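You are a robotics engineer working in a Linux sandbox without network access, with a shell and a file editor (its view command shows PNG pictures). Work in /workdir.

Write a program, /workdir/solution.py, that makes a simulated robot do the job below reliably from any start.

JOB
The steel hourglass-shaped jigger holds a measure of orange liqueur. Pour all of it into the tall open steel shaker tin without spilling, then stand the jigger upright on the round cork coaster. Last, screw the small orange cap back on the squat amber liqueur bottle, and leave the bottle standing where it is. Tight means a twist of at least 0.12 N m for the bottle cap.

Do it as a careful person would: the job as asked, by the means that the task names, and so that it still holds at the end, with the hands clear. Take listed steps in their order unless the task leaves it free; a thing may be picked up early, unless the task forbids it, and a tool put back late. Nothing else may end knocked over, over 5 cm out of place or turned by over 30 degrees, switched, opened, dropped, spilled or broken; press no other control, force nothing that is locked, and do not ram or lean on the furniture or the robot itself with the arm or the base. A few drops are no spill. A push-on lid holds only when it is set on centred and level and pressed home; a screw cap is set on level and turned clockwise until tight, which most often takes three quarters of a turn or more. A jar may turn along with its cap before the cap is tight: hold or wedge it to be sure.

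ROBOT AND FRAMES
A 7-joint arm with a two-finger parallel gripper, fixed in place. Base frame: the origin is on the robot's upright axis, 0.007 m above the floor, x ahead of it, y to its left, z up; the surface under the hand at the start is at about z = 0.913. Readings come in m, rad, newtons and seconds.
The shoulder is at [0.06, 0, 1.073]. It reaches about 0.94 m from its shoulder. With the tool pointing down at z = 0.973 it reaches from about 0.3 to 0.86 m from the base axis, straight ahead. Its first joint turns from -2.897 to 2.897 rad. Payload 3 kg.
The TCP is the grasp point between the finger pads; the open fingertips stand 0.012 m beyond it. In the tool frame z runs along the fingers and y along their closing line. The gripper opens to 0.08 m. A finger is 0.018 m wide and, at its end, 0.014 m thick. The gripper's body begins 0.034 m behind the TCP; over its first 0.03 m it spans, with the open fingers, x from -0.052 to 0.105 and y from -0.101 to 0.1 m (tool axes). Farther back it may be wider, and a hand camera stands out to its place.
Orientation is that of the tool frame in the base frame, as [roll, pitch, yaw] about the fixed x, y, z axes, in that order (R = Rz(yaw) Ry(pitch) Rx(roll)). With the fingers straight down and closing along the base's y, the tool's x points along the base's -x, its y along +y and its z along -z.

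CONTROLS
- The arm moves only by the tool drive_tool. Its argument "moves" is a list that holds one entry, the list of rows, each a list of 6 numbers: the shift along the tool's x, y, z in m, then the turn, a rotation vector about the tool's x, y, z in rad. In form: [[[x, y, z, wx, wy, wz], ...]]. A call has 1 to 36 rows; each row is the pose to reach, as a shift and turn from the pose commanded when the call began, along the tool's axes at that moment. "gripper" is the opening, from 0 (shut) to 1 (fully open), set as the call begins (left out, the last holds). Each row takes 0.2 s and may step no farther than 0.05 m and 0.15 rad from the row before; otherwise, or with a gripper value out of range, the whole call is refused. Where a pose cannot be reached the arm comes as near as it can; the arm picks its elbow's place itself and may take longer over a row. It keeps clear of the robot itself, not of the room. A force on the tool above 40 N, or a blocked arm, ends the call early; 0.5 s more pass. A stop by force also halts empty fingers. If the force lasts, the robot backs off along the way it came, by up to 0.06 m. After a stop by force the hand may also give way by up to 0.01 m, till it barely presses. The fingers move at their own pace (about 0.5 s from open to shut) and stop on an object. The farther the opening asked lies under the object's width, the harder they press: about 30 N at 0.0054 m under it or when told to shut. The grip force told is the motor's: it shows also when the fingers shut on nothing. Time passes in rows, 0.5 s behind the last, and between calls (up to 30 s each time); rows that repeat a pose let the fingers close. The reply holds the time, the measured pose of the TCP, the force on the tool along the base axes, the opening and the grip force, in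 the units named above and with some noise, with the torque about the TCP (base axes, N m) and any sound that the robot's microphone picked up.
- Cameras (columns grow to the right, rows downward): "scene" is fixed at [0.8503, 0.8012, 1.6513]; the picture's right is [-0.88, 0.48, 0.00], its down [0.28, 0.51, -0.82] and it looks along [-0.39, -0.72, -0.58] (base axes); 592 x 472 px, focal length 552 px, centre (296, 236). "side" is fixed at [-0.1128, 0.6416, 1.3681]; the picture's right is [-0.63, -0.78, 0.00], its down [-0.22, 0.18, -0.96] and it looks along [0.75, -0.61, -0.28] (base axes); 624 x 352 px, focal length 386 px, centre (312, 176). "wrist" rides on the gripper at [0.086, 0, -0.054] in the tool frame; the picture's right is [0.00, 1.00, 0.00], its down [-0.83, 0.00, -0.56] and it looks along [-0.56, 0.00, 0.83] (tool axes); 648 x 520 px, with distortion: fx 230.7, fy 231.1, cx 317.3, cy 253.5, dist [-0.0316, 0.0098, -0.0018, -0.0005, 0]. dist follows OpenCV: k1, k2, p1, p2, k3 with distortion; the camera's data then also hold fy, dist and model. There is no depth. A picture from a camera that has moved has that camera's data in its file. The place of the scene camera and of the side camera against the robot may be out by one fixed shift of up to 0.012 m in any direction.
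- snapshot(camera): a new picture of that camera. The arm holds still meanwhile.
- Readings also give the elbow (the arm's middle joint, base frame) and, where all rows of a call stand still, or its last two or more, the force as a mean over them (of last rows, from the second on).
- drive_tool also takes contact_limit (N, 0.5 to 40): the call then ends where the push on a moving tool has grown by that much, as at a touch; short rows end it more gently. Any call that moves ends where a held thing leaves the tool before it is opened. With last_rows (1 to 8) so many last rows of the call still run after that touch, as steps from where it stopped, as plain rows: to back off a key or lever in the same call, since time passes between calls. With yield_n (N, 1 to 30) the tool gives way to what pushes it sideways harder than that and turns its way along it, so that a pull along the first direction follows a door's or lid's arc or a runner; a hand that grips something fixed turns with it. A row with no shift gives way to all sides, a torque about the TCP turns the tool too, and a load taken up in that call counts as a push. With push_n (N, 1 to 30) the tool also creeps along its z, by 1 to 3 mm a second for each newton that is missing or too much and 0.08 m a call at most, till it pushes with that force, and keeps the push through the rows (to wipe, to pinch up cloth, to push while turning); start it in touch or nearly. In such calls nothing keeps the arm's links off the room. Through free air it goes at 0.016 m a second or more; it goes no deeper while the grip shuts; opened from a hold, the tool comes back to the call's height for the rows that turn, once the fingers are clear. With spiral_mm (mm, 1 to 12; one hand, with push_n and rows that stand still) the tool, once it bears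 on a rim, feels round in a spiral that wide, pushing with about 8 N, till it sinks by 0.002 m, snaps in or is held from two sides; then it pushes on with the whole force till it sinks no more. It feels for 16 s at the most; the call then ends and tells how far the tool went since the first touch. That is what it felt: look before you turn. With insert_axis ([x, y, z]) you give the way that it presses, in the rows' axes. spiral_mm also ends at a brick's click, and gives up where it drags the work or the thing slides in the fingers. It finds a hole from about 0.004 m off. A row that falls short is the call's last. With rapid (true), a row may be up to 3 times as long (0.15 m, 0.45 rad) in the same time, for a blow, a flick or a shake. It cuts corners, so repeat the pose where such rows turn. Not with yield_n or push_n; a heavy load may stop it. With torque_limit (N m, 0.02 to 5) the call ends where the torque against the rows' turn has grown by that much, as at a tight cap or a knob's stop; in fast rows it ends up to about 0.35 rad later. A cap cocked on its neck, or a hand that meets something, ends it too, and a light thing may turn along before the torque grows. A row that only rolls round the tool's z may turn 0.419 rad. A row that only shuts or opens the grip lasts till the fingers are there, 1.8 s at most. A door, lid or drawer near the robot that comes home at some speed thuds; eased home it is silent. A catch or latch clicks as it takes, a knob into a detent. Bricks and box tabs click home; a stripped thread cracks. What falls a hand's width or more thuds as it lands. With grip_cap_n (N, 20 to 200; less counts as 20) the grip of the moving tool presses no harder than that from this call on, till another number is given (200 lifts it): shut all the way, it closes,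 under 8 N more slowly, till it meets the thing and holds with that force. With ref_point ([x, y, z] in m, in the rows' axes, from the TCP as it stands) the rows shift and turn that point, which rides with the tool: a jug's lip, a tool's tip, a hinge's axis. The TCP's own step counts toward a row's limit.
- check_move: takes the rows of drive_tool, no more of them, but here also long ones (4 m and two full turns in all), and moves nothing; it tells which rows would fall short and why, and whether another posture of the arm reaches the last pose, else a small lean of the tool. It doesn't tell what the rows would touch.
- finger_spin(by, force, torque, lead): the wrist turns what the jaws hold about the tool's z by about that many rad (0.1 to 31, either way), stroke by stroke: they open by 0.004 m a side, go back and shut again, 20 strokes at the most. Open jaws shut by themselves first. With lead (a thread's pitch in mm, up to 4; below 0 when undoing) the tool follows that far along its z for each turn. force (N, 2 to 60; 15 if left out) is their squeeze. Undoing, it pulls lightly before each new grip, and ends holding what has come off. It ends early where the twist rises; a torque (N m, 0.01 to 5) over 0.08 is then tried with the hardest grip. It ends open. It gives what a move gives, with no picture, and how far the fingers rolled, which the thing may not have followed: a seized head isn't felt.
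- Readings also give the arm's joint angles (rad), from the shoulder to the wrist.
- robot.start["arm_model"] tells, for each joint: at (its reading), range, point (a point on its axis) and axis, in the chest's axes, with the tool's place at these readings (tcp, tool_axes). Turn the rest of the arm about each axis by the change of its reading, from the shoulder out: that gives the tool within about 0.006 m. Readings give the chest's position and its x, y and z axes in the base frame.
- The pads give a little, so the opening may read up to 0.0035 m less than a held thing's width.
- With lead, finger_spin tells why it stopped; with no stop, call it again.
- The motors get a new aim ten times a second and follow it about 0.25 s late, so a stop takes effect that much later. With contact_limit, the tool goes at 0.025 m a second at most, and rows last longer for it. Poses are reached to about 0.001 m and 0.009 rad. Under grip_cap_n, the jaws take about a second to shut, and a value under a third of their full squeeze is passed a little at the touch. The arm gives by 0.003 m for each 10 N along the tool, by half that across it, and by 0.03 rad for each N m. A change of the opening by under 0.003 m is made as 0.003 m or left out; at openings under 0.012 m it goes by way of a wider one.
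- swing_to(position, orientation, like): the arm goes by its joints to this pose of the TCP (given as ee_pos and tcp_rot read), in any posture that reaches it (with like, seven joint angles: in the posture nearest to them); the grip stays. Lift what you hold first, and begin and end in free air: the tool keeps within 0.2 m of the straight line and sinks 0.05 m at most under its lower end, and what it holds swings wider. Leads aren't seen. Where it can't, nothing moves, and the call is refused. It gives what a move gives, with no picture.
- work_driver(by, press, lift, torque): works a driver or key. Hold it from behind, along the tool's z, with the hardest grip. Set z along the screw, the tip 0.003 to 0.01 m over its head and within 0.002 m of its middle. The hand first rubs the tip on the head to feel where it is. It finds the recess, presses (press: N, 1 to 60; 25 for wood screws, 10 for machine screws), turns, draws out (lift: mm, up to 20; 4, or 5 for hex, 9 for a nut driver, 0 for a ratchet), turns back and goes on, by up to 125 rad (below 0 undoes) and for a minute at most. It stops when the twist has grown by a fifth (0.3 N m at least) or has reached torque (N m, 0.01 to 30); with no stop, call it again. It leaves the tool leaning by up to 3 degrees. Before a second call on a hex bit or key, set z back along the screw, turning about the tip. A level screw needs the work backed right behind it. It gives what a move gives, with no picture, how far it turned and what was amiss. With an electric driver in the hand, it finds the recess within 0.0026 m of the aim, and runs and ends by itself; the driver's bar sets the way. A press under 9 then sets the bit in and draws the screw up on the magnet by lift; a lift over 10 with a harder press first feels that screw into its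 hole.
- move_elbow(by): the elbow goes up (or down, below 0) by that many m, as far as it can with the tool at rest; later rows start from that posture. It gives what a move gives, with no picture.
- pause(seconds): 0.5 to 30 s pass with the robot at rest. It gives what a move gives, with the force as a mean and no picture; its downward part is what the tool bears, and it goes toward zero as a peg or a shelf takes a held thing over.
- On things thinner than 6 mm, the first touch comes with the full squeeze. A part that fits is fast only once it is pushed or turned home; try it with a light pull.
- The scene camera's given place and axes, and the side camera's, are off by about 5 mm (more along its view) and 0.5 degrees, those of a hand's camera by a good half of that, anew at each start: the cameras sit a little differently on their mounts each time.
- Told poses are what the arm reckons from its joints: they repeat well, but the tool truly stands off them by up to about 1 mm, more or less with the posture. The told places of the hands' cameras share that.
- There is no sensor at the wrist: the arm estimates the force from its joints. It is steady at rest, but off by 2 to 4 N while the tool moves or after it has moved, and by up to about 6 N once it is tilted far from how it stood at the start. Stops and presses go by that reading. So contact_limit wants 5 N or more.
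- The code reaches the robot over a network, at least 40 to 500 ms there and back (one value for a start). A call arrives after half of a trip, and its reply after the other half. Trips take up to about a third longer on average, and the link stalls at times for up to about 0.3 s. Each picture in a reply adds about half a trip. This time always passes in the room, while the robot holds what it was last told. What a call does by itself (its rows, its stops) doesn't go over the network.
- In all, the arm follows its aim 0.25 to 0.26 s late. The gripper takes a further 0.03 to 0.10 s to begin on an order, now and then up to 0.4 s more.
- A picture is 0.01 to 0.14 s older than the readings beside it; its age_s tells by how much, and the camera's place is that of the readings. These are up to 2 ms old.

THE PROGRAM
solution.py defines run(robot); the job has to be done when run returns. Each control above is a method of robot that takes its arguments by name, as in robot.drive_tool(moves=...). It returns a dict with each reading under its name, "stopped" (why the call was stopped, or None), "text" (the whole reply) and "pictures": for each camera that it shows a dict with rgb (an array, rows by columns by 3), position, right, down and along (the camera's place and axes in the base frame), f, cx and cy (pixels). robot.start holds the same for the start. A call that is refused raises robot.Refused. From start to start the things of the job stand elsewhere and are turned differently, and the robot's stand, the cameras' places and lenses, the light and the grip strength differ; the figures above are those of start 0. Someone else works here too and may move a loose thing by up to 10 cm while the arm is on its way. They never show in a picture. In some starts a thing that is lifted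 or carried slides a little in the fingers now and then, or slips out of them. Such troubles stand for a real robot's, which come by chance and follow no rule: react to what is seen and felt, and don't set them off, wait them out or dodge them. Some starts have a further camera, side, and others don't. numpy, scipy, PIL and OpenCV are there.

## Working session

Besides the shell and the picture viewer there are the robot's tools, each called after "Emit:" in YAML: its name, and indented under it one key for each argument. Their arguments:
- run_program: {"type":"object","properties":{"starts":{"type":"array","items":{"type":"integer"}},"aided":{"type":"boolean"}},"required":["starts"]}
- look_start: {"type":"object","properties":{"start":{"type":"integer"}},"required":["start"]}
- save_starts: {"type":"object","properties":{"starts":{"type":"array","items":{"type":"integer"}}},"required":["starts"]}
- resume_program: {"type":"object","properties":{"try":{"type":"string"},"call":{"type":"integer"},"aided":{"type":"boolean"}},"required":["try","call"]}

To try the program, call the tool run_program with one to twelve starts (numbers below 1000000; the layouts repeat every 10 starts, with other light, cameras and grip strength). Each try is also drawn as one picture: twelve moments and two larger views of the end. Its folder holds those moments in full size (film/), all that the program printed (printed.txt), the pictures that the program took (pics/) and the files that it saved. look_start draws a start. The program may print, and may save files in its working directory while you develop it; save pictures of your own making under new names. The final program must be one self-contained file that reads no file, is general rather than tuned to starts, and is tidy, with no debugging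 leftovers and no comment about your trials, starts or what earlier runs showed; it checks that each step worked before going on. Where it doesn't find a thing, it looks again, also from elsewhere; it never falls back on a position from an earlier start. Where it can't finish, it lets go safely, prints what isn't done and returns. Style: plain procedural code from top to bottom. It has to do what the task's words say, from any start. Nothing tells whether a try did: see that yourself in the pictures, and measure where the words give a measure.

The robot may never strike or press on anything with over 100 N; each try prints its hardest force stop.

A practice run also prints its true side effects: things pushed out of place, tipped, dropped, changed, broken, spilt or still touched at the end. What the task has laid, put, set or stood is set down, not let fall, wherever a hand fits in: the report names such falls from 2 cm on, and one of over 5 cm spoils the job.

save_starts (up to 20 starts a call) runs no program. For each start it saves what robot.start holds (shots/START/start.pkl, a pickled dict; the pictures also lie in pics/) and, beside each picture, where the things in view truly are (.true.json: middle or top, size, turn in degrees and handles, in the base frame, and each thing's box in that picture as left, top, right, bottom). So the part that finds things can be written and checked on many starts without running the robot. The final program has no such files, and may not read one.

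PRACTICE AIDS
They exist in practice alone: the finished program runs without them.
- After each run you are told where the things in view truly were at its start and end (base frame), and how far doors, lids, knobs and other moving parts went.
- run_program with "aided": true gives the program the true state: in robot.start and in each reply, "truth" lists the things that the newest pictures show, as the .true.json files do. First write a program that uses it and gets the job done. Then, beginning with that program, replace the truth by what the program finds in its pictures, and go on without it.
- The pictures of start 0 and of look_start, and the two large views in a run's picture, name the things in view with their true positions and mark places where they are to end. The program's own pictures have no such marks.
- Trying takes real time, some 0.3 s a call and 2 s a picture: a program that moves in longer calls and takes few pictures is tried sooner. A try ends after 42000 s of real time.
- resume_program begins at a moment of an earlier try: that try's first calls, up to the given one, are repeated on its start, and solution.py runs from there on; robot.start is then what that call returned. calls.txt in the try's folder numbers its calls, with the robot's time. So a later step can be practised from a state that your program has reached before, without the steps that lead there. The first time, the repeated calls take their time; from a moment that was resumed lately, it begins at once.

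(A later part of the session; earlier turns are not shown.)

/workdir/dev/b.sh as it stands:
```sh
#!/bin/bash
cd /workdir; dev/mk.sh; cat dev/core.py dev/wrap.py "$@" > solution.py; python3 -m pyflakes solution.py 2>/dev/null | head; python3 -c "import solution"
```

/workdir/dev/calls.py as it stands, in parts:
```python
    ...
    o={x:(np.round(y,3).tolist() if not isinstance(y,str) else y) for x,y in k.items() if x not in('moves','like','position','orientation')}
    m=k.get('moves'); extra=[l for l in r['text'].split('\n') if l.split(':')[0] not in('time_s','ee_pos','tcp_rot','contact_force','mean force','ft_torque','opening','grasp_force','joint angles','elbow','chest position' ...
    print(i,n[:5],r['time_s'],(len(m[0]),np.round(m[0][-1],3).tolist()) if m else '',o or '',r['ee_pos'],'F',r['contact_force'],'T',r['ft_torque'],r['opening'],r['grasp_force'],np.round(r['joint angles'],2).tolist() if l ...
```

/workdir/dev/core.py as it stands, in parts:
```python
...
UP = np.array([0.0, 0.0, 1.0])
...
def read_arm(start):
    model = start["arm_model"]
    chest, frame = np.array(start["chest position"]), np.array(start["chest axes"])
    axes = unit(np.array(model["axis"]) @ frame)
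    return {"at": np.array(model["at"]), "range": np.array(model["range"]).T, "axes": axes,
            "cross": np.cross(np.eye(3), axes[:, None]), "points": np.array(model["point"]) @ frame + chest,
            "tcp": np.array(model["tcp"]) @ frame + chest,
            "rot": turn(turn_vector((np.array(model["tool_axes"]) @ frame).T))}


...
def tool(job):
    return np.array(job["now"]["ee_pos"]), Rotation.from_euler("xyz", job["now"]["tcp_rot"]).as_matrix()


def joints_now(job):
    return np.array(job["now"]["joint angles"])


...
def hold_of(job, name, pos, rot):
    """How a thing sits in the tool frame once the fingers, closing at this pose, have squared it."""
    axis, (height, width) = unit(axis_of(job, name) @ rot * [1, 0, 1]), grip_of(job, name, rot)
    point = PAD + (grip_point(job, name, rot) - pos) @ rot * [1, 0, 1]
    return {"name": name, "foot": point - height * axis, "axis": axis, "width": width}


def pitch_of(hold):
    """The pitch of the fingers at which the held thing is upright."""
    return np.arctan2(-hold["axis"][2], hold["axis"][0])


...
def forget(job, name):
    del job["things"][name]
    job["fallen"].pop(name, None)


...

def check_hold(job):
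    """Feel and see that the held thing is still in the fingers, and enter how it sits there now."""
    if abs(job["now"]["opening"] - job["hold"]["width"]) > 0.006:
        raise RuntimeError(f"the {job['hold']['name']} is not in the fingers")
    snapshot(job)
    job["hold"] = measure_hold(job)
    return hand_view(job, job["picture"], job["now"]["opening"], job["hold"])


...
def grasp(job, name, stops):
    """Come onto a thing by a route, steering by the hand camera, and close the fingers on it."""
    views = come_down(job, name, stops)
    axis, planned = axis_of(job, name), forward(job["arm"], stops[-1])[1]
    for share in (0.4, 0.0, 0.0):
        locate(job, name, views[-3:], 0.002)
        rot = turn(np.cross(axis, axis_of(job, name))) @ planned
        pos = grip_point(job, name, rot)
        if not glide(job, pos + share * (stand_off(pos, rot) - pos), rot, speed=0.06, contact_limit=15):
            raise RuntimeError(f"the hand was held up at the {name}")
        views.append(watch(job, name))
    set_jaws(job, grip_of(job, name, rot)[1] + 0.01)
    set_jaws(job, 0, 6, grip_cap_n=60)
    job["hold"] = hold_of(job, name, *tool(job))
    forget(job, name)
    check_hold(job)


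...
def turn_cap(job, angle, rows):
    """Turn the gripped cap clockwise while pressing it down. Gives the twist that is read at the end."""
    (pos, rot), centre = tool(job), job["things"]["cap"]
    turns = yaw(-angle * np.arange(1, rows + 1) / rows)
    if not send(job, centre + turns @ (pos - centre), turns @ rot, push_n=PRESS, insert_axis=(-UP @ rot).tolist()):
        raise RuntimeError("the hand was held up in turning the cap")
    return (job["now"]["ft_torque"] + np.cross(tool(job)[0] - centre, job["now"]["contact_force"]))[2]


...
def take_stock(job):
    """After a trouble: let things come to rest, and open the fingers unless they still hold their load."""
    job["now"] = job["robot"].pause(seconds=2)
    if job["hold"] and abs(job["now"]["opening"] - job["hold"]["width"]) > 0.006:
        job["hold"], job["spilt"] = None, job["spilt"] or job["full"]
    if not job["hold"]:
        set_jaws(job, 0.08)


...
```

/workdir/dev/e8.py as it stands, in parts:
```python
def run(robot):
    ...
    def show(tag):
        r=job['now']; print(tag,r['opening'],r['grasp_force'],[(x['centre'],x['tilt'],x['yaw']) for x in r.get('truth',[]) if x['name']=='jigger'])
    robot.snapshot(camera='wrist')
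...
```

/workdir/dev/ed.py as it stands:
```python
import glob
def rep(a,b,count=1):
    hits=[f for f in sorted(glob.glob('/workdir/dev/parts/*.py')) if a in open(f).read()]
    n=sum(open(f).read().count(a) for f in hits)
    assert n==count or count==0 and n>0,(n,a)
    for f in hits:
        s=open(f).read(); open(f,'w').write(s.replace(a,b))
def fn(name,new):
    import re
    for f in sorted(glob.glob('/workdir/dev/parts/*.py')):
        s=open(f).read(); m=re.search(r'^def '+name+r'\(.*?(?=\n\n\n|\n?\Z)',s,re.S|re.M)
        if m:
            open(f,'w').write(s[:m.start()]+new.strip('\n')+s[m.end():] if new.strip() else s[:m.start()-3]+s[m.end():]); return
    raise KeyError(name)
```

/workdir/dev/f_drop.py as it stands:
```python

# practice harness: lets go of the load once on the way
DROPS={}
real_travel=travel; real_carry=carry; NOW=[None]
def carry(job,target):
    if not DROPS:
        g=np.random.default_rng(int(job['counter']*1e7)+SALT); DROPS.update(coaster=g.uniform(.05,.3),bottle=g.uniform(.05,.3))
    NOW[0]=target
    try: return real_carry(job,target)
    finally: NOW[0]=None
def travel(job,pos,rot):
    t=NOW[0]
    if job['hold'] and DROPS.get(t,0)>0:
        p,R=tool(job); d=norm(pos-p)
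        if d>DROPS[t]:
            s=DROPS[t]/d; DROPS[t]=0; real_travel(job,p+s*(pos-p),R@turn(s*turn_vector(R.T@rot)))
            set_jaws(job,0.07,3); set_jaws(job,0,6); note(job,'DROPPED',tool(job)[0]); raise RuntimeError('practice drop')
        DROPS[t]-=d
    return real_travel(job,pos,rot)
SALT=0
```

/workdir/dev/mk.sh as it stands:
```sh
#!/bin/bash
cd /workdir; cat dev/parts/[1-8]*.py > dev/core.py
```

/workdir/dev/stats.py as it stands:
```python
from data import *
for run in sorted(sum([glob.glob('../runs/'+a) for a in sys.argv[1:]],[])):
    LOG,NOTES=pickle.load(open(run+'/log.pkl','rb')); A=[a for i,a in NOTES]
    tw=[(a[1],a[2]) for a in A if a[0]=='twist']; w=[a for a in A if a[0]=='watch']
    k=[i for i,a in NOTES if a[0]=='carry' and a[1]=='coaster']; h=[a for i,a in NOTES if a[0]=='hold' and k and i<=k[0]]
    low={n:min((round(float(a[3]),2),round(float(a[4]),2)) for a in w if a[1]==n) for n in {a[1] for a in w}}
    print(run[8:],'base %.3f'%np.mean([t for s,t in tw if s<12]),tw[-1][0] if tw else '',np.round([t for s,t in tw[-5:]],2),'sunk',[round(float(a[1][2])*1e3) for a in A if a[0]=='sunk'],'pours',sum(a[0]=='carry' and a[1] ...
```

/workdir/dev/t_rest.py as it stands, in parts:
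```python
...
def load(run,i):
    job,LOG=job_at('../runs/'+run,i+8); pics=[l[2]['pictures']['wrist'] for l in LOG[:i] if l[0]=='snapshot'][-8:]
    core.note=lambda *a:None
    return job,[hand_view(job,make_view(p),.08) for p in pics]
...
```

Emit:
run_program:
  starts: [82,83,84,85,86,87,88,89,90,91,92,93]

```text
start 82: the program ran to its end; ended at 719 s after 463 calls; force stops 0; side effects: none; picture: runs/029_start82/film.png
truly, at the start (base frame, m): jigger middle [0.656, 0.132, 0.981], turned 29.0 degrees; shaker tin middle [0.683, 0.297, 1.003], turned -41.0 degrees; coaster top [0.472, 0.363, 0.926], turned -136.0 degrees; orange liqueur bottle middle [0.784, 0.18, 1.029], turned -81.0 degrees
truly, at the end (base frame, m): jigger middle [0.473, 0.363, 0.987], turned 54.0 degrees; shaker tin middle [0.683, 0.297, 1.003], turned -41.0 degrees; coaster top [0.472, 0.363, 0.926], turned -136.0 degrees; orange liqueur bottle middle [0.786, 0.184, 1.029], turned -83.0 degrees; bottle cap middle [0.786, 0.184, 1.129], turned 63.0 degrees; bottle pourer middle [0.895, 0.108, 1.293], turned -135.0 degrees
Done.

start 83: the program ran to its end; ended at 742 s after 444 calls; force stops 0; side effects: none; picture: runs/029_start83/film.png
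truly, at the start (base frame, m): jigger middle [0.636, 0.067, 0.99], turned -145.0 degrees; shaker tin middle [0.853, 0.293, 1.012], turned -165.0 degrees; coaster top [0.468, 0.213, 0.935], turned -84.0 degrees; orange liqueur bottle middle [0.735, -0.056, 1.038], turned 113.0 degrees; martini glass middle [0.379, 0.425, 1.012], turned 116.0 degrees
truly, at the end (base frame, m): jigger middle [0.466, 0.213, 0.996], turned -125.0 degrees; shaker tin middle [0.853, 0.293, 1.012], turned -165.0 degrees; coaster top [0.468, 0.213, 0.935], turned -84.0 degrees; orange liqueur bottle middle [0.736, -0.058, 1.038], turned 113.0 degrees; bottle cap middle [0.736, -0.058, 1.139], turned 21.0 degrees; bottle pourer middle [0.868, 0.019, 1.302], turned -134.0 degrees
Done.

start 84: the program ran to its end; ended at 580 s after 396 calls; force stops 0; side effects: none; picture: runs/029_start84/film.png
truly, at the start (base frame, m): jigger middle [0.616, 0.257, 0.988], turned 46.0 degrees; shaker tin middle [0.894, 0.363, 1.01], turned 105.0 degrees; coaster top [0.505, 0.382, 0.933], turned -82.0 degrees; orange liqueur bottle middle [0.849, -0.023, 1.036], turned -91.0 degrees; bottle pourer middle [0.889, 0.124, 1.3], turned -133.0 degrees
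truly, at the end (base frame, m): jigger middle [0.502, 0.38, 0.994], turned 77.0 degrees; shaker tin middle [0.894, 0.363, 1.01], turned 105.0 degrees; coaster top [0.505, 0.382, 0.933], turned -82.0 degrees; orange liqueur bottle middle [0.847, -0.022, 1.036], turned -92.0 degrees; bottle pourer middle [0.889, 0.124, 1.3], turned -133.0 degrees; bottle cap middle [0.847, -0.022, 1.137], turned 3.0 degrees
Done.

start 85: the program ran to its end; ended at 743 s after 429 calls; force stops 0; side effects: none; picture: runs/029_start85/film.png
truly, at the start (base frame, m): jigger middle [0.682, 0.095, 0.982], turned 61.0 degrees; shaker tin middle [0.769, 0.387, 1.004], turned -26.0 degrees; coaster top [0.458, 0.318, 0.927], turned -27.0 degrees; orange liqueur bottle middle [0.836, 0.238, 1.03], turned -68.0 degrees; martini glass middle [0.385, 0.476, 1.004], turned 117.0 degrees; coaster middle [0.458, 0.318, 0.924], turned -27.0 degrees
truly, at the end (base frame, m): jigger middle [0.455, 0.315, 0.988], turned 77.0 degrees; shaker tin middle [0.769, 0.387, 1.004], turned -26.0 degrees; coaster top [0.458, 0.318, 0.927], turned -27.0 degrees; orange liqueur bottle middle [0.835, 0.241, 1.03], turned -67.0 degrees; bottle pourer middle [0.878, 0.074, 1.294], turned -133.0 degrees; bottle cap middle [0.835, 0.241, 1.13], turned 11.0 degrees
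Done.

start 86: the program ran to its end; ended at 794 s after 484 calls; force stops 0; side effects: none; picture: runs/029_start86/film.png
truly, at the start (base frame, m): jigger middle [0.553, 0.247, 0.985], turned -129.0 degrees; shaker tin middle [0.773, 0.473, 1.007], turned -1.0 degrees; coaster top [0.494, 0.353, 0.93], turned 32.0 degrees; orange liqueur bottle middle [0.768, 0.042, 1.033], turned 143.0 degrees; martini glass middle [0.399, 0.492, 1.007], turned 122.0 degrees; martini glass middle [0.467, 0.586, 1.007], turned -58.0 degrees; egg middle [0.243, 0.546, 0.96], turned -16.0 degrees; terracotta dish middle [0.316, 0.575, 0.96], turned 142.0 degrees; garnish board middle [0.201, 0.513, 0.948], turned 144.0 degrees; shaker cap middle [0.606, 0.482, 1.01], turned 142.0 degrees; coaster middle [0.494, 0.353, 0.927], turned 32.0 degrees
truly, at the end (base frame, m): jigger middle [0.494, 0.353, 0.991], turned -147.0 degrees; shaker tin middle [0.773, 0.473, 1.007], turned -1.0 degrees; coaster top [0.494, 0.353, 0.93], turned 32.0 degrees; orange liqueur bottle middle [0.77, 0.042, 1.033], turned 147.0 degrees; bottle cap middle [0.77, 0.042, 1.134], turned 32.0 degrees; bottle pourer middle [0.924, 0.134, 1.297], turned -128.0 degrees
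Done.

start 87: the program ran to its end; ended at 732 s after 484 calls; force stops 0; side effects: none; picture: runs/029_start87/film.png
truly, at the start (base frame, m): jigger middle [0.359, 0.468, 0.985], turned 94.0 degrees; shaker tin middle [0.689, 0.241, 1.007], turned 43.0 degrees; coaster top [0.407, 0.604, 0.93], turned -94.0 degrees; orange liqueur bottle middle [0.378, 0.294, 1.033], turned 65.0 degrees
truly, at the end (base frame, m): jigger middle [0.405, 0.603, 0.991], turned 151.0 degrees; shaker tin middle [0.689, 0.241, 1.007], turned 43.0 degrees; coaster top [0.407, 0.604, 0.93], turned -94.0 degrees; orange liqueur bottle middle [0.38, 0.294, 1.033], turned 66.0 degrees; bottle pourer middle [0.524, 0.161, 1.297], turned -178.0 degrees; bottle cap middle [0.38, 0.294, 1.134], turned 14.0 degrees; mezcal bottle middle [0.524, 0.161, 1.099], turned -178.0 degrees
Done.

start 88: the program ran to its end; ended at 790 s after 461 calls; force stops 0; side effects: none; picture: runs/029_start88/film.png
truly, at the start (base frame, m): jigger middle [0.535, 0.398, 0.983], turned -47.0 degrees; shaker tin middle [0.785, 0.224, 1.005], turned 128.0 degrees; coaster top [0.427, 0.343, 0.928], turned -145.0 degrees; orange liqueur bottle middle [0.727, 0.049, 1.031], turned -41.0 degrees; bottle pourer middle [0.881, 0.133, 1.295], turned -129.0 degrees
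truly, at the end (base frame, m): jigger middle [0.423, 0.344, 0.989], turned -128.0 degrees; shaker tin middle [0.785, 0.224, 1.005], turned 128.0 degrees; coaster top [0.427, 0.343, 0.928], turned -145.0 degrees; orange liqueur bottle middle [0.729, 0.054, 1.031], turned -38.0 degrees; bottle cap middle [0.729, 0.054, 1.131], turned 45.0 degrees; bottle pourer middle [0.881, 0.133, 1.295], turned -129.0 degrees
Done.

start 89: the program ran to its end; ended at 714 s after 423 calls; force stops 0; side effects: none; picture: runs/029_start89/film.png
truly, at the start (base frame, m): jigger middle [0.484, 0.145, 0.987], turned -32.0 degrees; shaker tin middle [0.74, 0.225, 1.009], turned -35.0 degrees; coaster top [0.466, 0.319, 0.932], turned 123.0 degrees; orange liqueur bottle middle [0.715, -0.017, 1.035], turned 68.0 degrees; bottle pourer middle [0.836, 0.049, 1.298], turned -133.0 degrees
truly, at the end (base frame, m): jigger middle [0.465, 0.317, 0.993], turned 16.0 degrees; shaker tin middle [0.74, 0.225, 1.009], turned -35.0 degrees; coaster top [0.466, 0.319, 0.932], turned 123.0 degrees; orange liqueur bottle middle [0.714, -0.018, 1.035], turned 69.0 degrees; bottle cap middle [0.714, -0.018, 1.135], turned 80.0 degrees; bottle pourer middle [0.836, 0.049, 1.298], turned -133.0 degrees
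Done.

start 90: the program ran to its end; ended at 740 s after 464 calls; force stops 0; side effects: none; picture: runs/029_start90/film.png
truly, at the start (base frame, m): jigger middle [0.756, 0.281, 0.979], turned -111.0 degrees; shaker tin middle [0.602, 0.198, 1.001], turned 163.0 degrees; coaster top [0.427, 0.254, 0.924], turned 160.0 degrees; orange liqueur bottle middle [0.747, -0.027, 1.027], turned -75.0 degrees
truly, at the end (base frame, m): jigger middle [0.425, 0.254, 0.985], turned -47.0 degrees; shaker tin middle [0.602, 0.198, 1.001], turned 163.0 degrees; coaster top [0.427, 0.254, 0.924], turned 160.0 degrees; orange liqueur bottle middle [0.748, -0.03, 1.027], turned -74.0 degrees; bottle cap middle [0.748, -0.03, 1.128], turned -48.0 degrees; bottle pourer middle [0.865, 0.039, 1.291], turned -135.0 degrees
Trouble: the jigger has moved.
Done.

start 91: the program ran to its end; ended at 744 s after 462 calls; force stops 0; side effects: none; picture: runs/029_start91/film.png
truly, at the start (base frame, m): jigger middle [0.333, 0.413, 0.971], turned 35.0 degrees; shaker tin middle [0.628, 0.577, 0.993], turned -115.0 degrees; coaster top [0.197, 0.492, 0.916], turned -176.0 degrees; orange liqueur bottle middle [0.535, 0.222, 1.019], turned -117.0 degrees; bottle pourer middle [0.594, 0.342, 1.283], turned -133.0 degrees
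truly, at the end (base frame, m): jigger middle [0.198, 0.494, 0.977], turned 42.0 degrees; shaker tin middle [0.628, 0.577, 0.993], turned -115.0 degrees; coaster top [0.197, 0.492, 0.916], turned -176.0 degrees; orange liqueur bottle middle [0.54, 0.219, 1.019], turned -116.0 degrees; bottle pourer middle [0.594, 0.342, 1.283], turned -133.0 degrees; bottle cap middle [0.54, 0.219, 1.12], turned 17.0 degrees; mezcal bottle middle [0.594, 0.342, 1.085], turned -133.0 degrees
Done.

start 92: the program ran to its end; ended at 746 s after 487 calls; force stops 0; side effects: none; picture: runs/029_start92/film.png
truly, at the start (base frame, m): jigger middle [0.656, 0.132, 0.981], turned 29.0 degrees; shaker tin middle [0.683, 0.297, 1.003], turned -41.0 degrees; coaster top [0.472, 0.363, 0.926], turned -136.0 degrees; orange liqueur bottle middle [0.784, 0.18, 1.029], turned -81.0 degrees
truly, at the end (base frame, m): jigger middle [0.469, 0.362, 0.987], turned 54.0 degrees; shaker tin middle [0.683, 0.297, 1.003], turned -41.0 degrees; coaster top [0.472, 0.363, 0.926], turned -136.0 degrees; orange liqueur bottle middle [0.783, 0.184, 1.029], turned -84.0 degrees; bottle pourer middle [0.895, 0.108, 1.293], turned -135.0 degrees; bottle cap middle [0.783, 0.184, 1.13], turned 79.0 degrees
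Done.

start 93: the program ran to its end; ended at 851 s after 472 calls; force stops 0; side effects: none; picture: runs/029_start93/film.png
truly, at the start (base frame, m): jigger middle [0.636, 0.067, 0.984], turned -145.0 degrees; shaker tin middle [0.853, 0.293, 1.006], turned -165.0 degrees; coaster top [0.468, 0.213, 0.929], turned -84.0 degrees; orange liqueur bottle middle [0.735, -0.056, 1.032], turned 113.0 degrees; coaster middle [0.468, 0.213, 0.926], turned -84.0 degrees; martini glass middle [0.379, 0.425, 1.005], turned 116.0 degrees; shaker cap middle [0.585, 0.395, 1.008], turned 136.0 degrees
truly, at the end (base frame, m): jigger middle [0.467, 0.214, 0.99], turned -100.0 degrees; shaker tin middle [0.853, 0.293, 1.006], turned -165.0 degrees; coaster top [0.468, 0.213, 0.929], turned -84.0 degrees; orange liqueur bottle middle [0.735, -0.057, 1.032], turned 112.0 degrees; bottle cap middle [0.735, -0.057, 1.132], turned 11.0 degrees; bottle pourer middle [0.868, 0.019, 1.295], turned -134.0 degrees
Done.
```

```bash
cd /workdir/dev; python3 stats.py '029_*' | cut -c1-200; grep 'watch jigger\|TROUBLE\|find jigger' ../runs/029_start90/notes.txt | cut -c1-140 | head -9; cd ..; for r in runs/029_*; do echo -n "$(sed -n '/carry coaster/,/touched/p' $r/notes.txt | grep -c 'watch coaster')/$(grep -c 'carry coaster' $r/notes.txt) "; done
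```

```text
029_start82 base 0.027 16 [0.02 0.05 0.11 0.15 0.21] sunk [-16] pours 1 empty 0.34/0.25 bot0.67/0.86 cap0.65/0.79 coa0.66/0.98 jig0.4/0.98 tin0.79/0.97
029_start83 base 0.020 17 [0.03 0.03 0.04 0.13 0.19] sunk [-15] pours 1 empty 0.36/0.28 bot0.6/0.95 cap0.68/0.84 coa0.71/0.98 jig0.36/0.98 tin0.77/0.97
029_start84 base 0.025 15 [0.03 0.   0.07 0.05 0.17] sunk [-15] pours 1 empty 0.35/0.25 bot0.67/0.96 cap0.68/0.96 coa0.65/0.97 jig0.33/0.98 tin0.57/0.25
029_start85 base 0.018 15 [ 0.02 -0.03  0.02  0.1   0.18] sunk [-14] pours 1 empty 0.39/0.31 bot0.64/0.77 cap0.71/0.84 coa0.67/0.98 jig0.43/0.98 tin0.73/0.97
029_start86 base 0.025 16 [ 0.06 -0.01  0.11  0.16  0.2 ] sunk [-14] pours 1 empty 0.34/0.22 bot0.59/0.92 cap0.66/0.68 coa0.58/0.98 jig0.39/0.9 tin0.52/0.48
029_start87 base 0.026 15 [0.05 0.03 0.03 0.14 0.19] sunk [-15] pours 1 empty 0.37/0.28 bot0.56/0.94 cap0.68/0.96 coa0.73/0.98 jig0.5/0.96 tin0.48/0.45
029_start88 base 0.022 16 [-0.    0.02  0.08  0.17  0.21] sunk [-14] pours 1 empty 0.35/0.27 bot0.63/0.95 cap0.74/0.58 coa0.65/0.98 jig0.32/0.6 tin0.67/0.98
029_start89 base 0.019 15 [0.02 0.   0.06 0.13 0.18] sunk [0, -16] pours 1 empty 0.37/0.27 bot0.72/0.95 cap0.6/0.78 coa0.65/0.98 jig0.41/0.98 tin0.56/0.52
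029_start90 base 0.023 15 [0.05 0.05 0.08 0.16 0.19] sunk [-15] pours 1 empty 0.52/0.37 bot0.62/0.95 cap0.61/0.97 coa0.69/0.95 jig0.21/0.98 tin0.59/0.65
029_start91 base 0.017 16 [-0.02  0.04  0.06  0.14  0.2 ] sunk [1, 1, -14] pours 1 empty 0.39/0.29 bot0.57/0.99 cap0.58/0.8 coa0.71/0.97 jig0.51/0.93 tin0.47/0.25
029_start92 base 0.027 16 [-0.01  0.03  0.11  0.17  0.2 ] sunk [0, 0, -15] pours 1 empty 0.36/0.26 bot0.67/0.83 cap0.71/0.69 coa0.74/0.98 jig0.39/0.98 tin0.67/0.97
029_start93 base 0.006 16 [0.05 0.02 0.11 0.15 0.21] sunk [-15] pours 1 empty 0.38/0.28 bot0.64/0.5 cap0.71/0.97 coa0.61/0.98 jig0.4/0.97 tin0.77/0.97
18 t=22 find jigger ((0.58 1.00 [0.7553 0.2807 0.9173]) (0.0775 0.99 [ 1.168  -0.3075  0.9176]) (0.026 0.99 [ 1.0667 -0.2677  0.9175])) 
22 t=50 watch jigger [0.7579 0.2823 0.9173] 0.21 0.98 83.12 
22 t=50 TROUBLE the jigger has moved 
43 t=80 find jigger ((0.59 1.00 [0.7555 0.2811 0.9173]) (0.067 0.99 [ 1.1708 -0.3119  0.9174]) (0.12 0.99 [ 1.0676 -0.2886  0.9177])) 
49 t=103 watch jigger [0.7544 0.2806 0.917 ] 0.42 0.98 102.00 
51 t=105 watch jigger [0.7552 0.281  0.9166] 0.46 0.98 157.00 
53 t=109 watch jigger [0.7556 0.2806 0.9153] 0.61 0.97 91.00 
55 t=112 watch jigger [0.7554 0.2808 0.915 ] 0.84 0.98 36.47 
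57 t=114 watch jigger [0.7556 0.2808 0.9149] 0.85 0.98 36.00 
1/1 1/1 1/1 1/1 2/1 1/1 1/1 1/1 1/1 1/1 1/1 1/1 
```

View /workdir/runs/029_start91/film.png

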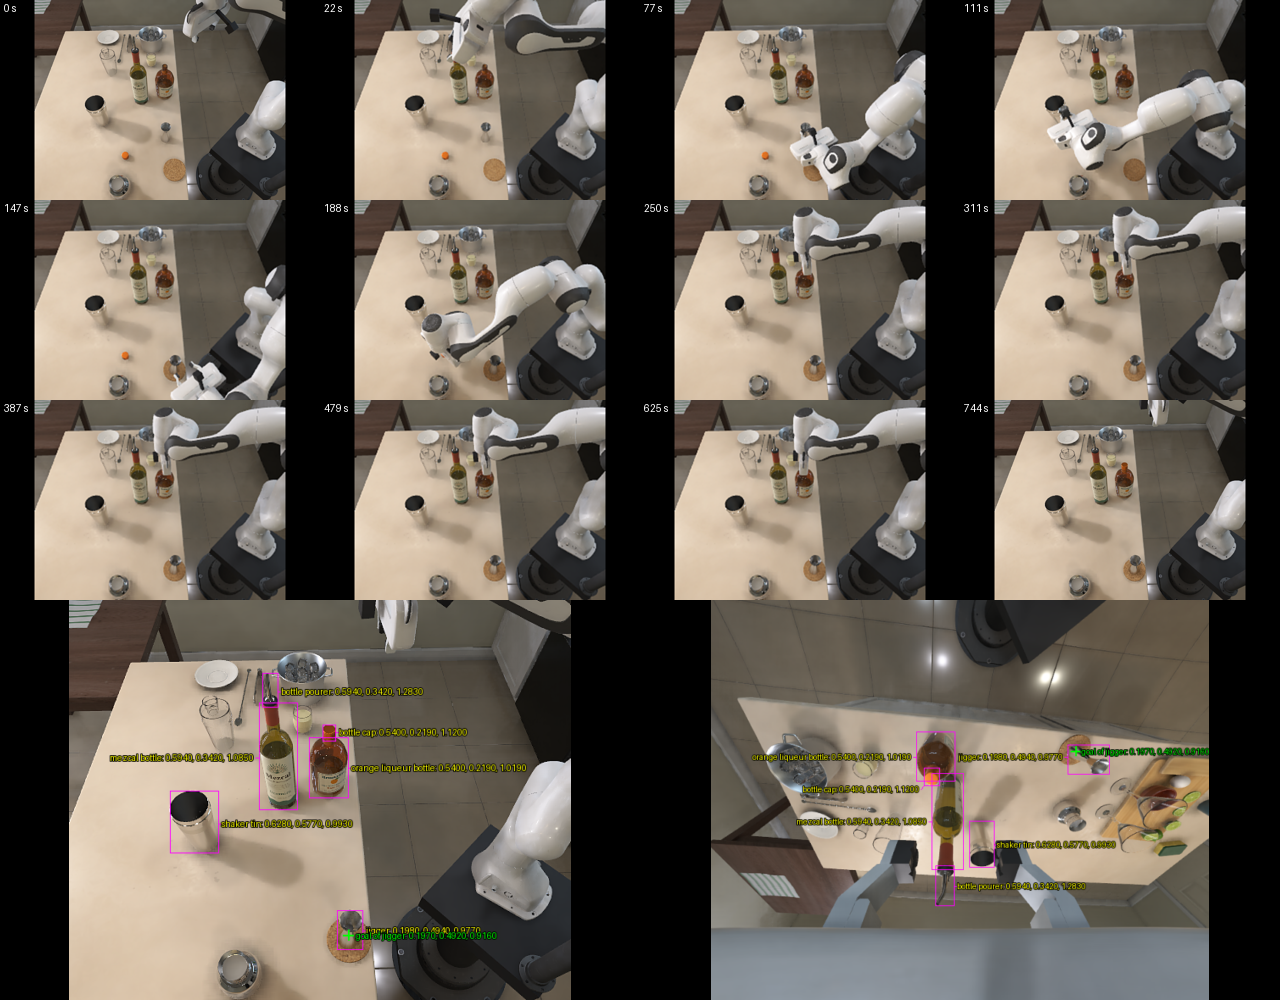

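```bash
cd /workdir/dev; export OMP_NUM_THREADS=1 OPENBLAS_NUM_THREADS=1; cat > t_bias.py <<'E'
from data import *
from core import *
np.set_printoptions(precision=1,suppress=True,linewidth=200); E=[]
for run in sorted(glob.glob('../runs/02[457]_*')+glob.glob('../runs/01[89]_*')+glob.glob('../runs/029_*')):
    LOG,NOTES=pickle.load(open(run+'/log.pkl','rb'))
    S=[(i,a) for i,a in NOTES if a[0]=='sunk']
    if not S: continue
    i=S[0][0]; k=max(j for j in range(i) if LOG[j][0]=='snapshot'); job=LOG[k][3]; p,R=tool(job); F=np.array([np.cross(R[:,1],UP),R[:,1],UP])
    T={t['name']:t for t in LOG[k][2].get('truth',[])}; h=[a for j,a in NOTES if a[0]=='hold' and j<=i][-1]; b=[a for j,a in NOTES if a[0]=='shift' and j<=i][-1][2]
    k2=min(j for j in range(i,len(LOG)) if LOG[j][0]=='snapshot'); hold=LOG[k2][3]['hold']
    cap=[a for j,a in NOTES if j>S[-1][0] and a[0]=='shift'][0][2]
    s=f"{run[-11:]} n{len(S)} pitch {pitch_of(hold):.2f} mount {job['mount'][:3]*1e3} foot {hold['foot']*1e3} meas {h[2]*1e3} {h[4]:.2f}/{h[5]:.2f} aim-cap {(F@(b-cap))[:2]*1e3} bz {(b[2]-job['counter'])*1e3:.1f}"
    if 'bottle cap' in T:
        e=np.array(T['bottle cap']['centre'])-T['orange liqueur bottle']['centre']+np.array(LOG[k+1][2]['ee_pos'])-p; s+=f" true {(F@e)[:2]*1e3} tilt {T['bottle cap']['tilt']}"; E.append(F@e)
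    print(s)
print(np.mean(E,0)*1e4,np.std(E,0)*1e4)
E
python3 t_bias.py
```

```text
018_start60 n3 pitch 1.57 mount [-0.3  2.1  0.3] foot [ 0.3  0.  17.8] meas [-0.7  0.  18.1] 0.60/0.57 aim-cap [-2.   1.7] bz 1.5 true [-1.3  0. ] tilt 1
018_start61 n1 pitch 1.78 mount [ 2.5  0.3 -0.4] foot [ 3.6  0.  17.3] meas [ 3.6 -0.6 17.6] 0.56/0.52 aim-cap [-0.5 -0.7] bz 1.5 true [1.1 0.5] tilt 0
018_start62 n3 pitch 1.15 mount [-0.3  4.4 -0.4] foot [-6.   0.  16.8] meas [-5.3 -0.4 17.1] 0.60/0.55 aim-cap [-2.8 -0.8] bz 4.1 true [-1.9 -0.9] tilt 0
018_start63 n1 pitch 1.61 mount [ 1.8  5.3 -1.2] foot [-0.  -0.1 18.3] meas [-0.2  0.  18.2] 0.59/0.58 aim-cap [-0.4  0.5] bz 0.5 true [-0.6 -0.6] tilt 2
018_start64 n1 pitch 1.95 mount [-1.6  5.7 -0.5] foot [ 5.9  0.  16.9] meas [ 5.3  0.  17.1] 0.63/0.62 aim-cap [ 0.2 -0.6] bz 0.7 true [-0.6  0.2] tilt 0
018_start68 n1 pitch 1.57 mount [-3.6  2.2 -3.7] foot [-0.2  0.  18. ] meas [-0.1  0.1 18. ] 0.57/0.54 aim-cap [-0.5  1.4] bz 1.6 true [-0.9  0.3] tilt 0
019_start19 n1 pitch 1.60 mount [-2.1  2.4 -4.6] foot [-0.6  0.  18.7] meas [-0.6  0.  18.7] 0.61/0.53 aim-cap [ 1.7 -0.5] bz 0.5 true [-1.8 -0.6] tilt 0
/019_start3 n1 pitch 1.56 mount [-0.8 -0.4  3.7] foot [ 0.  0. 18.] meas [ 0.  0. 18.] 0.61/0.58 aim-cap [-0.1  1.5] bz 0.8 true [-0.3 -1. ] tilt 0
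019_start65 n1 pitch 1.95 mount [-1.9  2.3  0.4] foot [ 5.9  0.  16.9] meas [ 4.9  0.4 17.5] 0.60/0.58 aim-cap [ 0.5 -0.2] bz 1.2 true [-0.5 -0.7] tilt 0
019_start66 n1 pitch 1.78 mount [-1.   2.1 -4.1] foot [ 3.2  0.  18.4] meas [ 2.6  0.  18.4] 0.68/0.65 aim-cap [0.5 0.7] bz 0.2 true [-0.1  0.7] tilt 0
019_start67 n1 pitch 1.58 mount [-2.8  2.3 -2.4] foot [-0.4  0.  18.4] meas [-0.3 -0.1 18.4] 0.62/0.57 aim-cap [-0.5 -1.4] bz 0.3 true [-0.4  1. ] tilt 0
019_start69 n1 pitch 1.56 mount [ 0.3  1.5 -0.3] foot [-0.   0.  18.4] meas [-0.2  0.4 18.4] 0.59/0.53 aim-cap [ 0.5 -1.1] bz 0.0 true [1.  0.4] tilt 0
024_start70 n1 pitch 1.58 mount [-2.2  4.2  3.6] foot [ 0.4  0.1 18.1] meas [ 0.6  0.  18.1] 0.60/0.59 aim-cap [0.4 0.5] bz 1.2
024_start71 n1 pitch 1.79 mount [ 2.2  1.1 -6.1] foot [ 3.5 -0.2 17. ] meas [ 3.5 -0.2 17. ] 0.62/0.54 aim-cap [-0.6  0.3] bz 2.0
024_start72 n1 pitch 1.14 mount [-0.7  2.6  3.4] foot [-6.4  0.  17.1] meas [-5.9  0.  17.3] 0.58/0.56 aim-cap [0.3 0.7] bz 0.3
024_start73 n1 pitch 1.57 mount [-0.1  5.   1.9] foot [-0.1  0.  18.2] meas [-0.5  0.  18.2] 0.56/0.52 aim-cap [-0.6  1. ] bz 1.2
024_start74 n1 pitch 1.95 mount [3.1 0.4 2.3] foot [ 6.4  0.  17.6] meas [ 5.8  0.  18.2] 0.61/0.60 aim-cap [0.1 0.6] bz 1.9
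024_start75 n1 pitch 1.94 mount [-0.6  1.9 -2. ] foot [ 6.   0.  16.6] meas [ 5.4  0.1 17.1] 0.59/0.58 aim-cap [0.7 0.2] bz 0.9
024_start76 n1 pitch 1.78 mount [2.4 2.1 3. ] foot [ 3.3  0.  18. ] meas [ 3.4 -0.1 18. ] 0.64/0.62 aim-cap [ 0.3 -0.1] bz 1.0
024_start77 n1 pitch 1.58 mount [ 1.   1.2 -1.2] foot [-2.1 -0.1 18.6] meas [-2.1 -0.1 18.6] 0.56/0.45 aim-cap [1.1 0.5] bz 0.2
024_start78 n1 pitch 1.58 mount [-0.9  2.2  4.5] foot [ 0.5  0.1 20.5] meas [ 0.7  0.  20.5] 0.61/0.57 aim-cap [-0.5  0.3] bz 1.8
024_start79 n1 pitch 1.58 mount [ 2.3  4.7 -2.2] foot [-0.1  0.  18.5] meas [ 0.3  0.  18.1] 0.59/0.54 aim-cap [ 1.4 -0.4] bz 0.5
024_start80 n1 pitch 1.57 mount [-1.4  0.9  3. ] foot [-0.1  0.  18.4] meas [-0.1  0.1 18.5] 0.62/0.55 aim-cap [0.7 0.1] bz 0.5
024_start81 n1 pitch 1.57 mount [0.5 2.2 3. ] foot [-0.   0.  18.7] meas [-1.1 -0.1 19.3] 0.63/0.60 aim-cap [-0.7  0. ] bz 1.7
025_start71 n1 pitch 1.78 mount [ 2.3  1.1 -6.1] foot [ 3.3  0.  18.1] meas [ 2.7 -0.1 18.1] 0.67/0.65 aim-cap [-0.2  0.7] bz 2.9 true [ 1.2 -0.1] tilt 0
025_start72 n1 pitch 1.14 mount [-0.8  2.6  3.4] foot [-6.6  0.  18.5] meas [-6.8  0.  18.4] 0.57/0.55 aim-cap [1.1 2.9] bz 4.5 true [-0.3 -1.6] tilt 0
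025_start73 n1 pitch 1.57 mount [-0.1  5.   1.9] foot [-0.5  0.  18.2] meas [-0.6  0.  18.2] 0.59/0.53 aim-cap [ 0.  -0.1] bz 2.3 true [-0.7  0.2] tilt 0
025_start74 n1 pitch 1.95 mount [3.  0.3 2.3] foot [ 5.4  0.  17. ] meas [ 4.1 -0.1 17.7] 0.61/0.59 aim-cap [ 0.4 -0.1] bz 1.3 true [0.5 1.1] tilt 0
025_start75 n1 pitch 1.15 mount [-0.6  1.9 -2. ] foot [-6.5  0.  16.5] meas [-6.6  0.  16.4] 0.56/0.56 aim-cap [-0.3  0.6] bz 7.3 true [-1.7 -0.1] tilt 1
025_start76 n1 pitch 1.95 mount [2.4 2.1 3. ] foot [ 5.7  0.  16.8] meas [ 5.6  0.1 16.8] 0.64/0.63 aim-cap [ 0.1 -0.7] bz 1.6 true [ 0.8 -0.2] tilt 0
025_start77 n1 pitch 1.58 mount [ 0.9  1.2 -1.2] foot [-0.1  0.  18.2] meas [-1.6 -0.2 19.1] 0.56/0.52 aim-cap [-0.5 -0.6] bz 1.4 true [-1.5 -0.3] tilt 1
025_start78 n1 pitch 1.58 mount [-0.9  2.2  4.5] foot [-0.2  0.  23.7] meas [-0.1  0.  23.4] 0.62/0.59 aim-cap [-0.4  0.5] bz 0.8 true [0.3 1.3] tilt 1
025_start79 n1 pitch 1.57 mount [ 2.2  4.7 -2.2] foot [ 0.3  0.  18.3] meas [ 1.  0. 18.] 0.59/0.54 aim-cap [-0.8  0.3] bz 0.5 true [-1. -1.] tilt 0
027_start62 n1 pitch 1.20 mount [-0.3  4.4 -0.4] foot [-6.1  0.  16.6] meas [-6.8 -0.4 16.8] 0.62/0.61 aim-cap [-0.3 -0.2] bz 5.9 true [-2.   1.2] tilt 3
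027_start63 n1 pitch 1.78 mount [ 1.8  5.4 -1.2] foot [ 3.6  0.  18. ] meas [ 2.3  0.1 18.6] 0.66/0.59 aim-cap [-0.  -0.6] bz 1.1 true [0.4 1. ] tilt 0
027_start70 n1 pitch 1.57 mount [-2.1  4.2  3.6] foot [-0.4  0.  17.9] meas [-0.4 -0.1 17.8] 0.61/0.58 aim-cap [-0.7  0.1] bz 0.2 true [0.  0.6] tilt 0
027_start77 n1 pitch 1.57 mount [ 0.9  1.2 -1.2] foot [ 0.4  0.  18. ] meas [-0.9 -0.1 18.5] 0.61/0.54 aim-cap [-1.3  0.2] bz 1.4 true [ 0.3 -0.3] tilt 0
029_start82 n1 pitch 1.20 mount [-0.8  4.  -0.9] foot [-4.4 -0.2 16.9] meas [-5.1 -0.2 17.2] 0.62/0.62 aim-cap [ 1.8 -0.9] bz -0.1
029_start83 n1 pitch 1.57 mount [0.7 3.5 3.7] foot [-0.1  0.  18.5] meas [-1.2 -0.1 18.7] 0.57/0.52 aim-cap [0.3 0.3] bz 0.6
029_start84 n1 pitch 1.95 mount [-0.3  0.9 -4.6] foot [ 5.7  0.  16.7] meas [ 5.1  0.1 17. ] 0.60/0.59 aim-cap [ 0.7 -1. ] bz -0.4
029_start85 n1 pitch 1.95 mount [-1.7  2.8 -1.5] foot [ 4.5  0.  17.2] meas [ 4.1  0.1 17.2] 0.59/0.58 aim-cap [-0.2 -0.3] bz 1.0
029_start86 n1 pitch 1.78 mount [-0.3  1.1  4.8] foot [ 3.8  0.  17.4] meas [ 4.2 -0.1 17.4] 0.61/0.59 aim-cap [ 0.5 -0.5] bz 0.8
029_start87 n1 pitch 1.57 mount [-2.  -1.9 -6.1] foot [ 0.1  0.  17.5] meas [-0.3  0.  18.1] 0.61/0.56 aim-cap [-0.4 -0. ] bz 0.8
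029_start88 n1 pitch 1.57 mount [-4.4  2.6  0.9] foot [-0.4  0.  18.1] meas [-0.   0.  18.1] 0.62/0.60 aim-cap [-0.   1.4] bz 0.8
029_start89 n2 pitch 1.57 mount [2.6 1.3 3.7] foot [ 0.1  0.  18.4] meas [-1.4 -0.6 19.3] 0.59/0.55 aim-cap [-0.  -0.1] bz 1.5
029_start90 n1 pitch 1.57 mount [-0.6  3.1 -1.8] foot [ 0.1  0.  18.4] meas [-0.   0.4 18.4] 0.61/0.54 aim-cap [ 0.8 -0.2] bz -0.4
029_start91 n3 pitch 1.54 mount [-0.9  5.5 -1.6] foot [-2.8 -0.1 17.8] meas [-3.2 -0.1 17.7] 0.56/0.55 aim-cap [0.9 0.1] bz 0.5
029_start92 n3 pitch 1.15 mount [-0.5  0.1  0.3] foot [-6.8 -0.1 18.1] meas [-7.4 -0.1 18.8] 0.58/0.56 aim-cap [-0.4 -0.3] bz 3.1
029_start93 n1 pitch 1.57 mount [2.2 3.2 1.7] foot [-0.1  0.  18.2] meas [-1.   0.  18.9] 0.61/0.55 aim-cap [ 0.4 -0. ] bz 0.9
[  -4.1    0.4 1270.2] [ 9.5  7.5 17.8]
```

```bash
cd /workdir/dev; export OMP_NUM_THREADS=1 OPENBLAS_NUM_THREADS=1; cat > p.py <<'E'
from ed import *
rep('''def check_hold(job):
    """Feel and see that the held thing is still in the fingers, and enter how it sits there now."""
    if abs(job["now"]["opening"] - job["hold"]["width"]) > 0.006:
''','''def grips(job, hold):
    """Whether the fingers stand as wide as the thing that they are meant to hold."""
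    return abs(job["now"]["opening"] - hold["width"]) < 0.006


def check_hold(job):
    """Feel and see that the held thing is still in the fingers, and enter how it sits there now."""
    if not grips(job, job["hold"]):
''')
rep('''    if job["hold"] and abs(job["now"]["opening"] - job["hold"]["width"]) > 0.006:
''','''    if job["hold"] and not grips(job, job["hold"]):
''')
rep('''    job["hold"] = hold_of(job, name, *tool(job))
    forget(job, name)
''','''    hold = hold_of(job, name, *tool(job))
    if not grips(job, hold):
        raise RuntimeError(f"the fingers missed the {name}")
    job["hold"] = hold
    forget(job, name)
''')
E
python3 p.py; ./b.sh dev/f_drop.py; python3 - <<'E'
from data import *
from collections import Counter
import re
C=Counter()
for run in sorted(glob.glob('../runs/029_*')):
    LOG,_=pickle.load(open(run+'/log.pkl','rb'))
    for n,k,r,st in LOG[1:]:
        if n=='snapshot': continue
        for l in r.get('text',r.get('refused','')).split('\n'):
            if l.split(':')[0] not in('time_s','ee_pos','tcp_rot','contact_force','mean force','ft_torque','opening','grasp_force','joint angles','elbow','chest position','chest axes'): C[re.sub(r'-?\d+\.?\d*','#',l)[:170]]+=1
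for l,c in C.most_common(): print(c,l)
E
```

```text
4524 joints allow a turn about the tool's z of: [#, #]
58 stopped in row #: the force on the tool changed by as much as was asked; the commanded pose now lies on the row's line, as far along as the tool got
3 it found no way there; nothing moved
```

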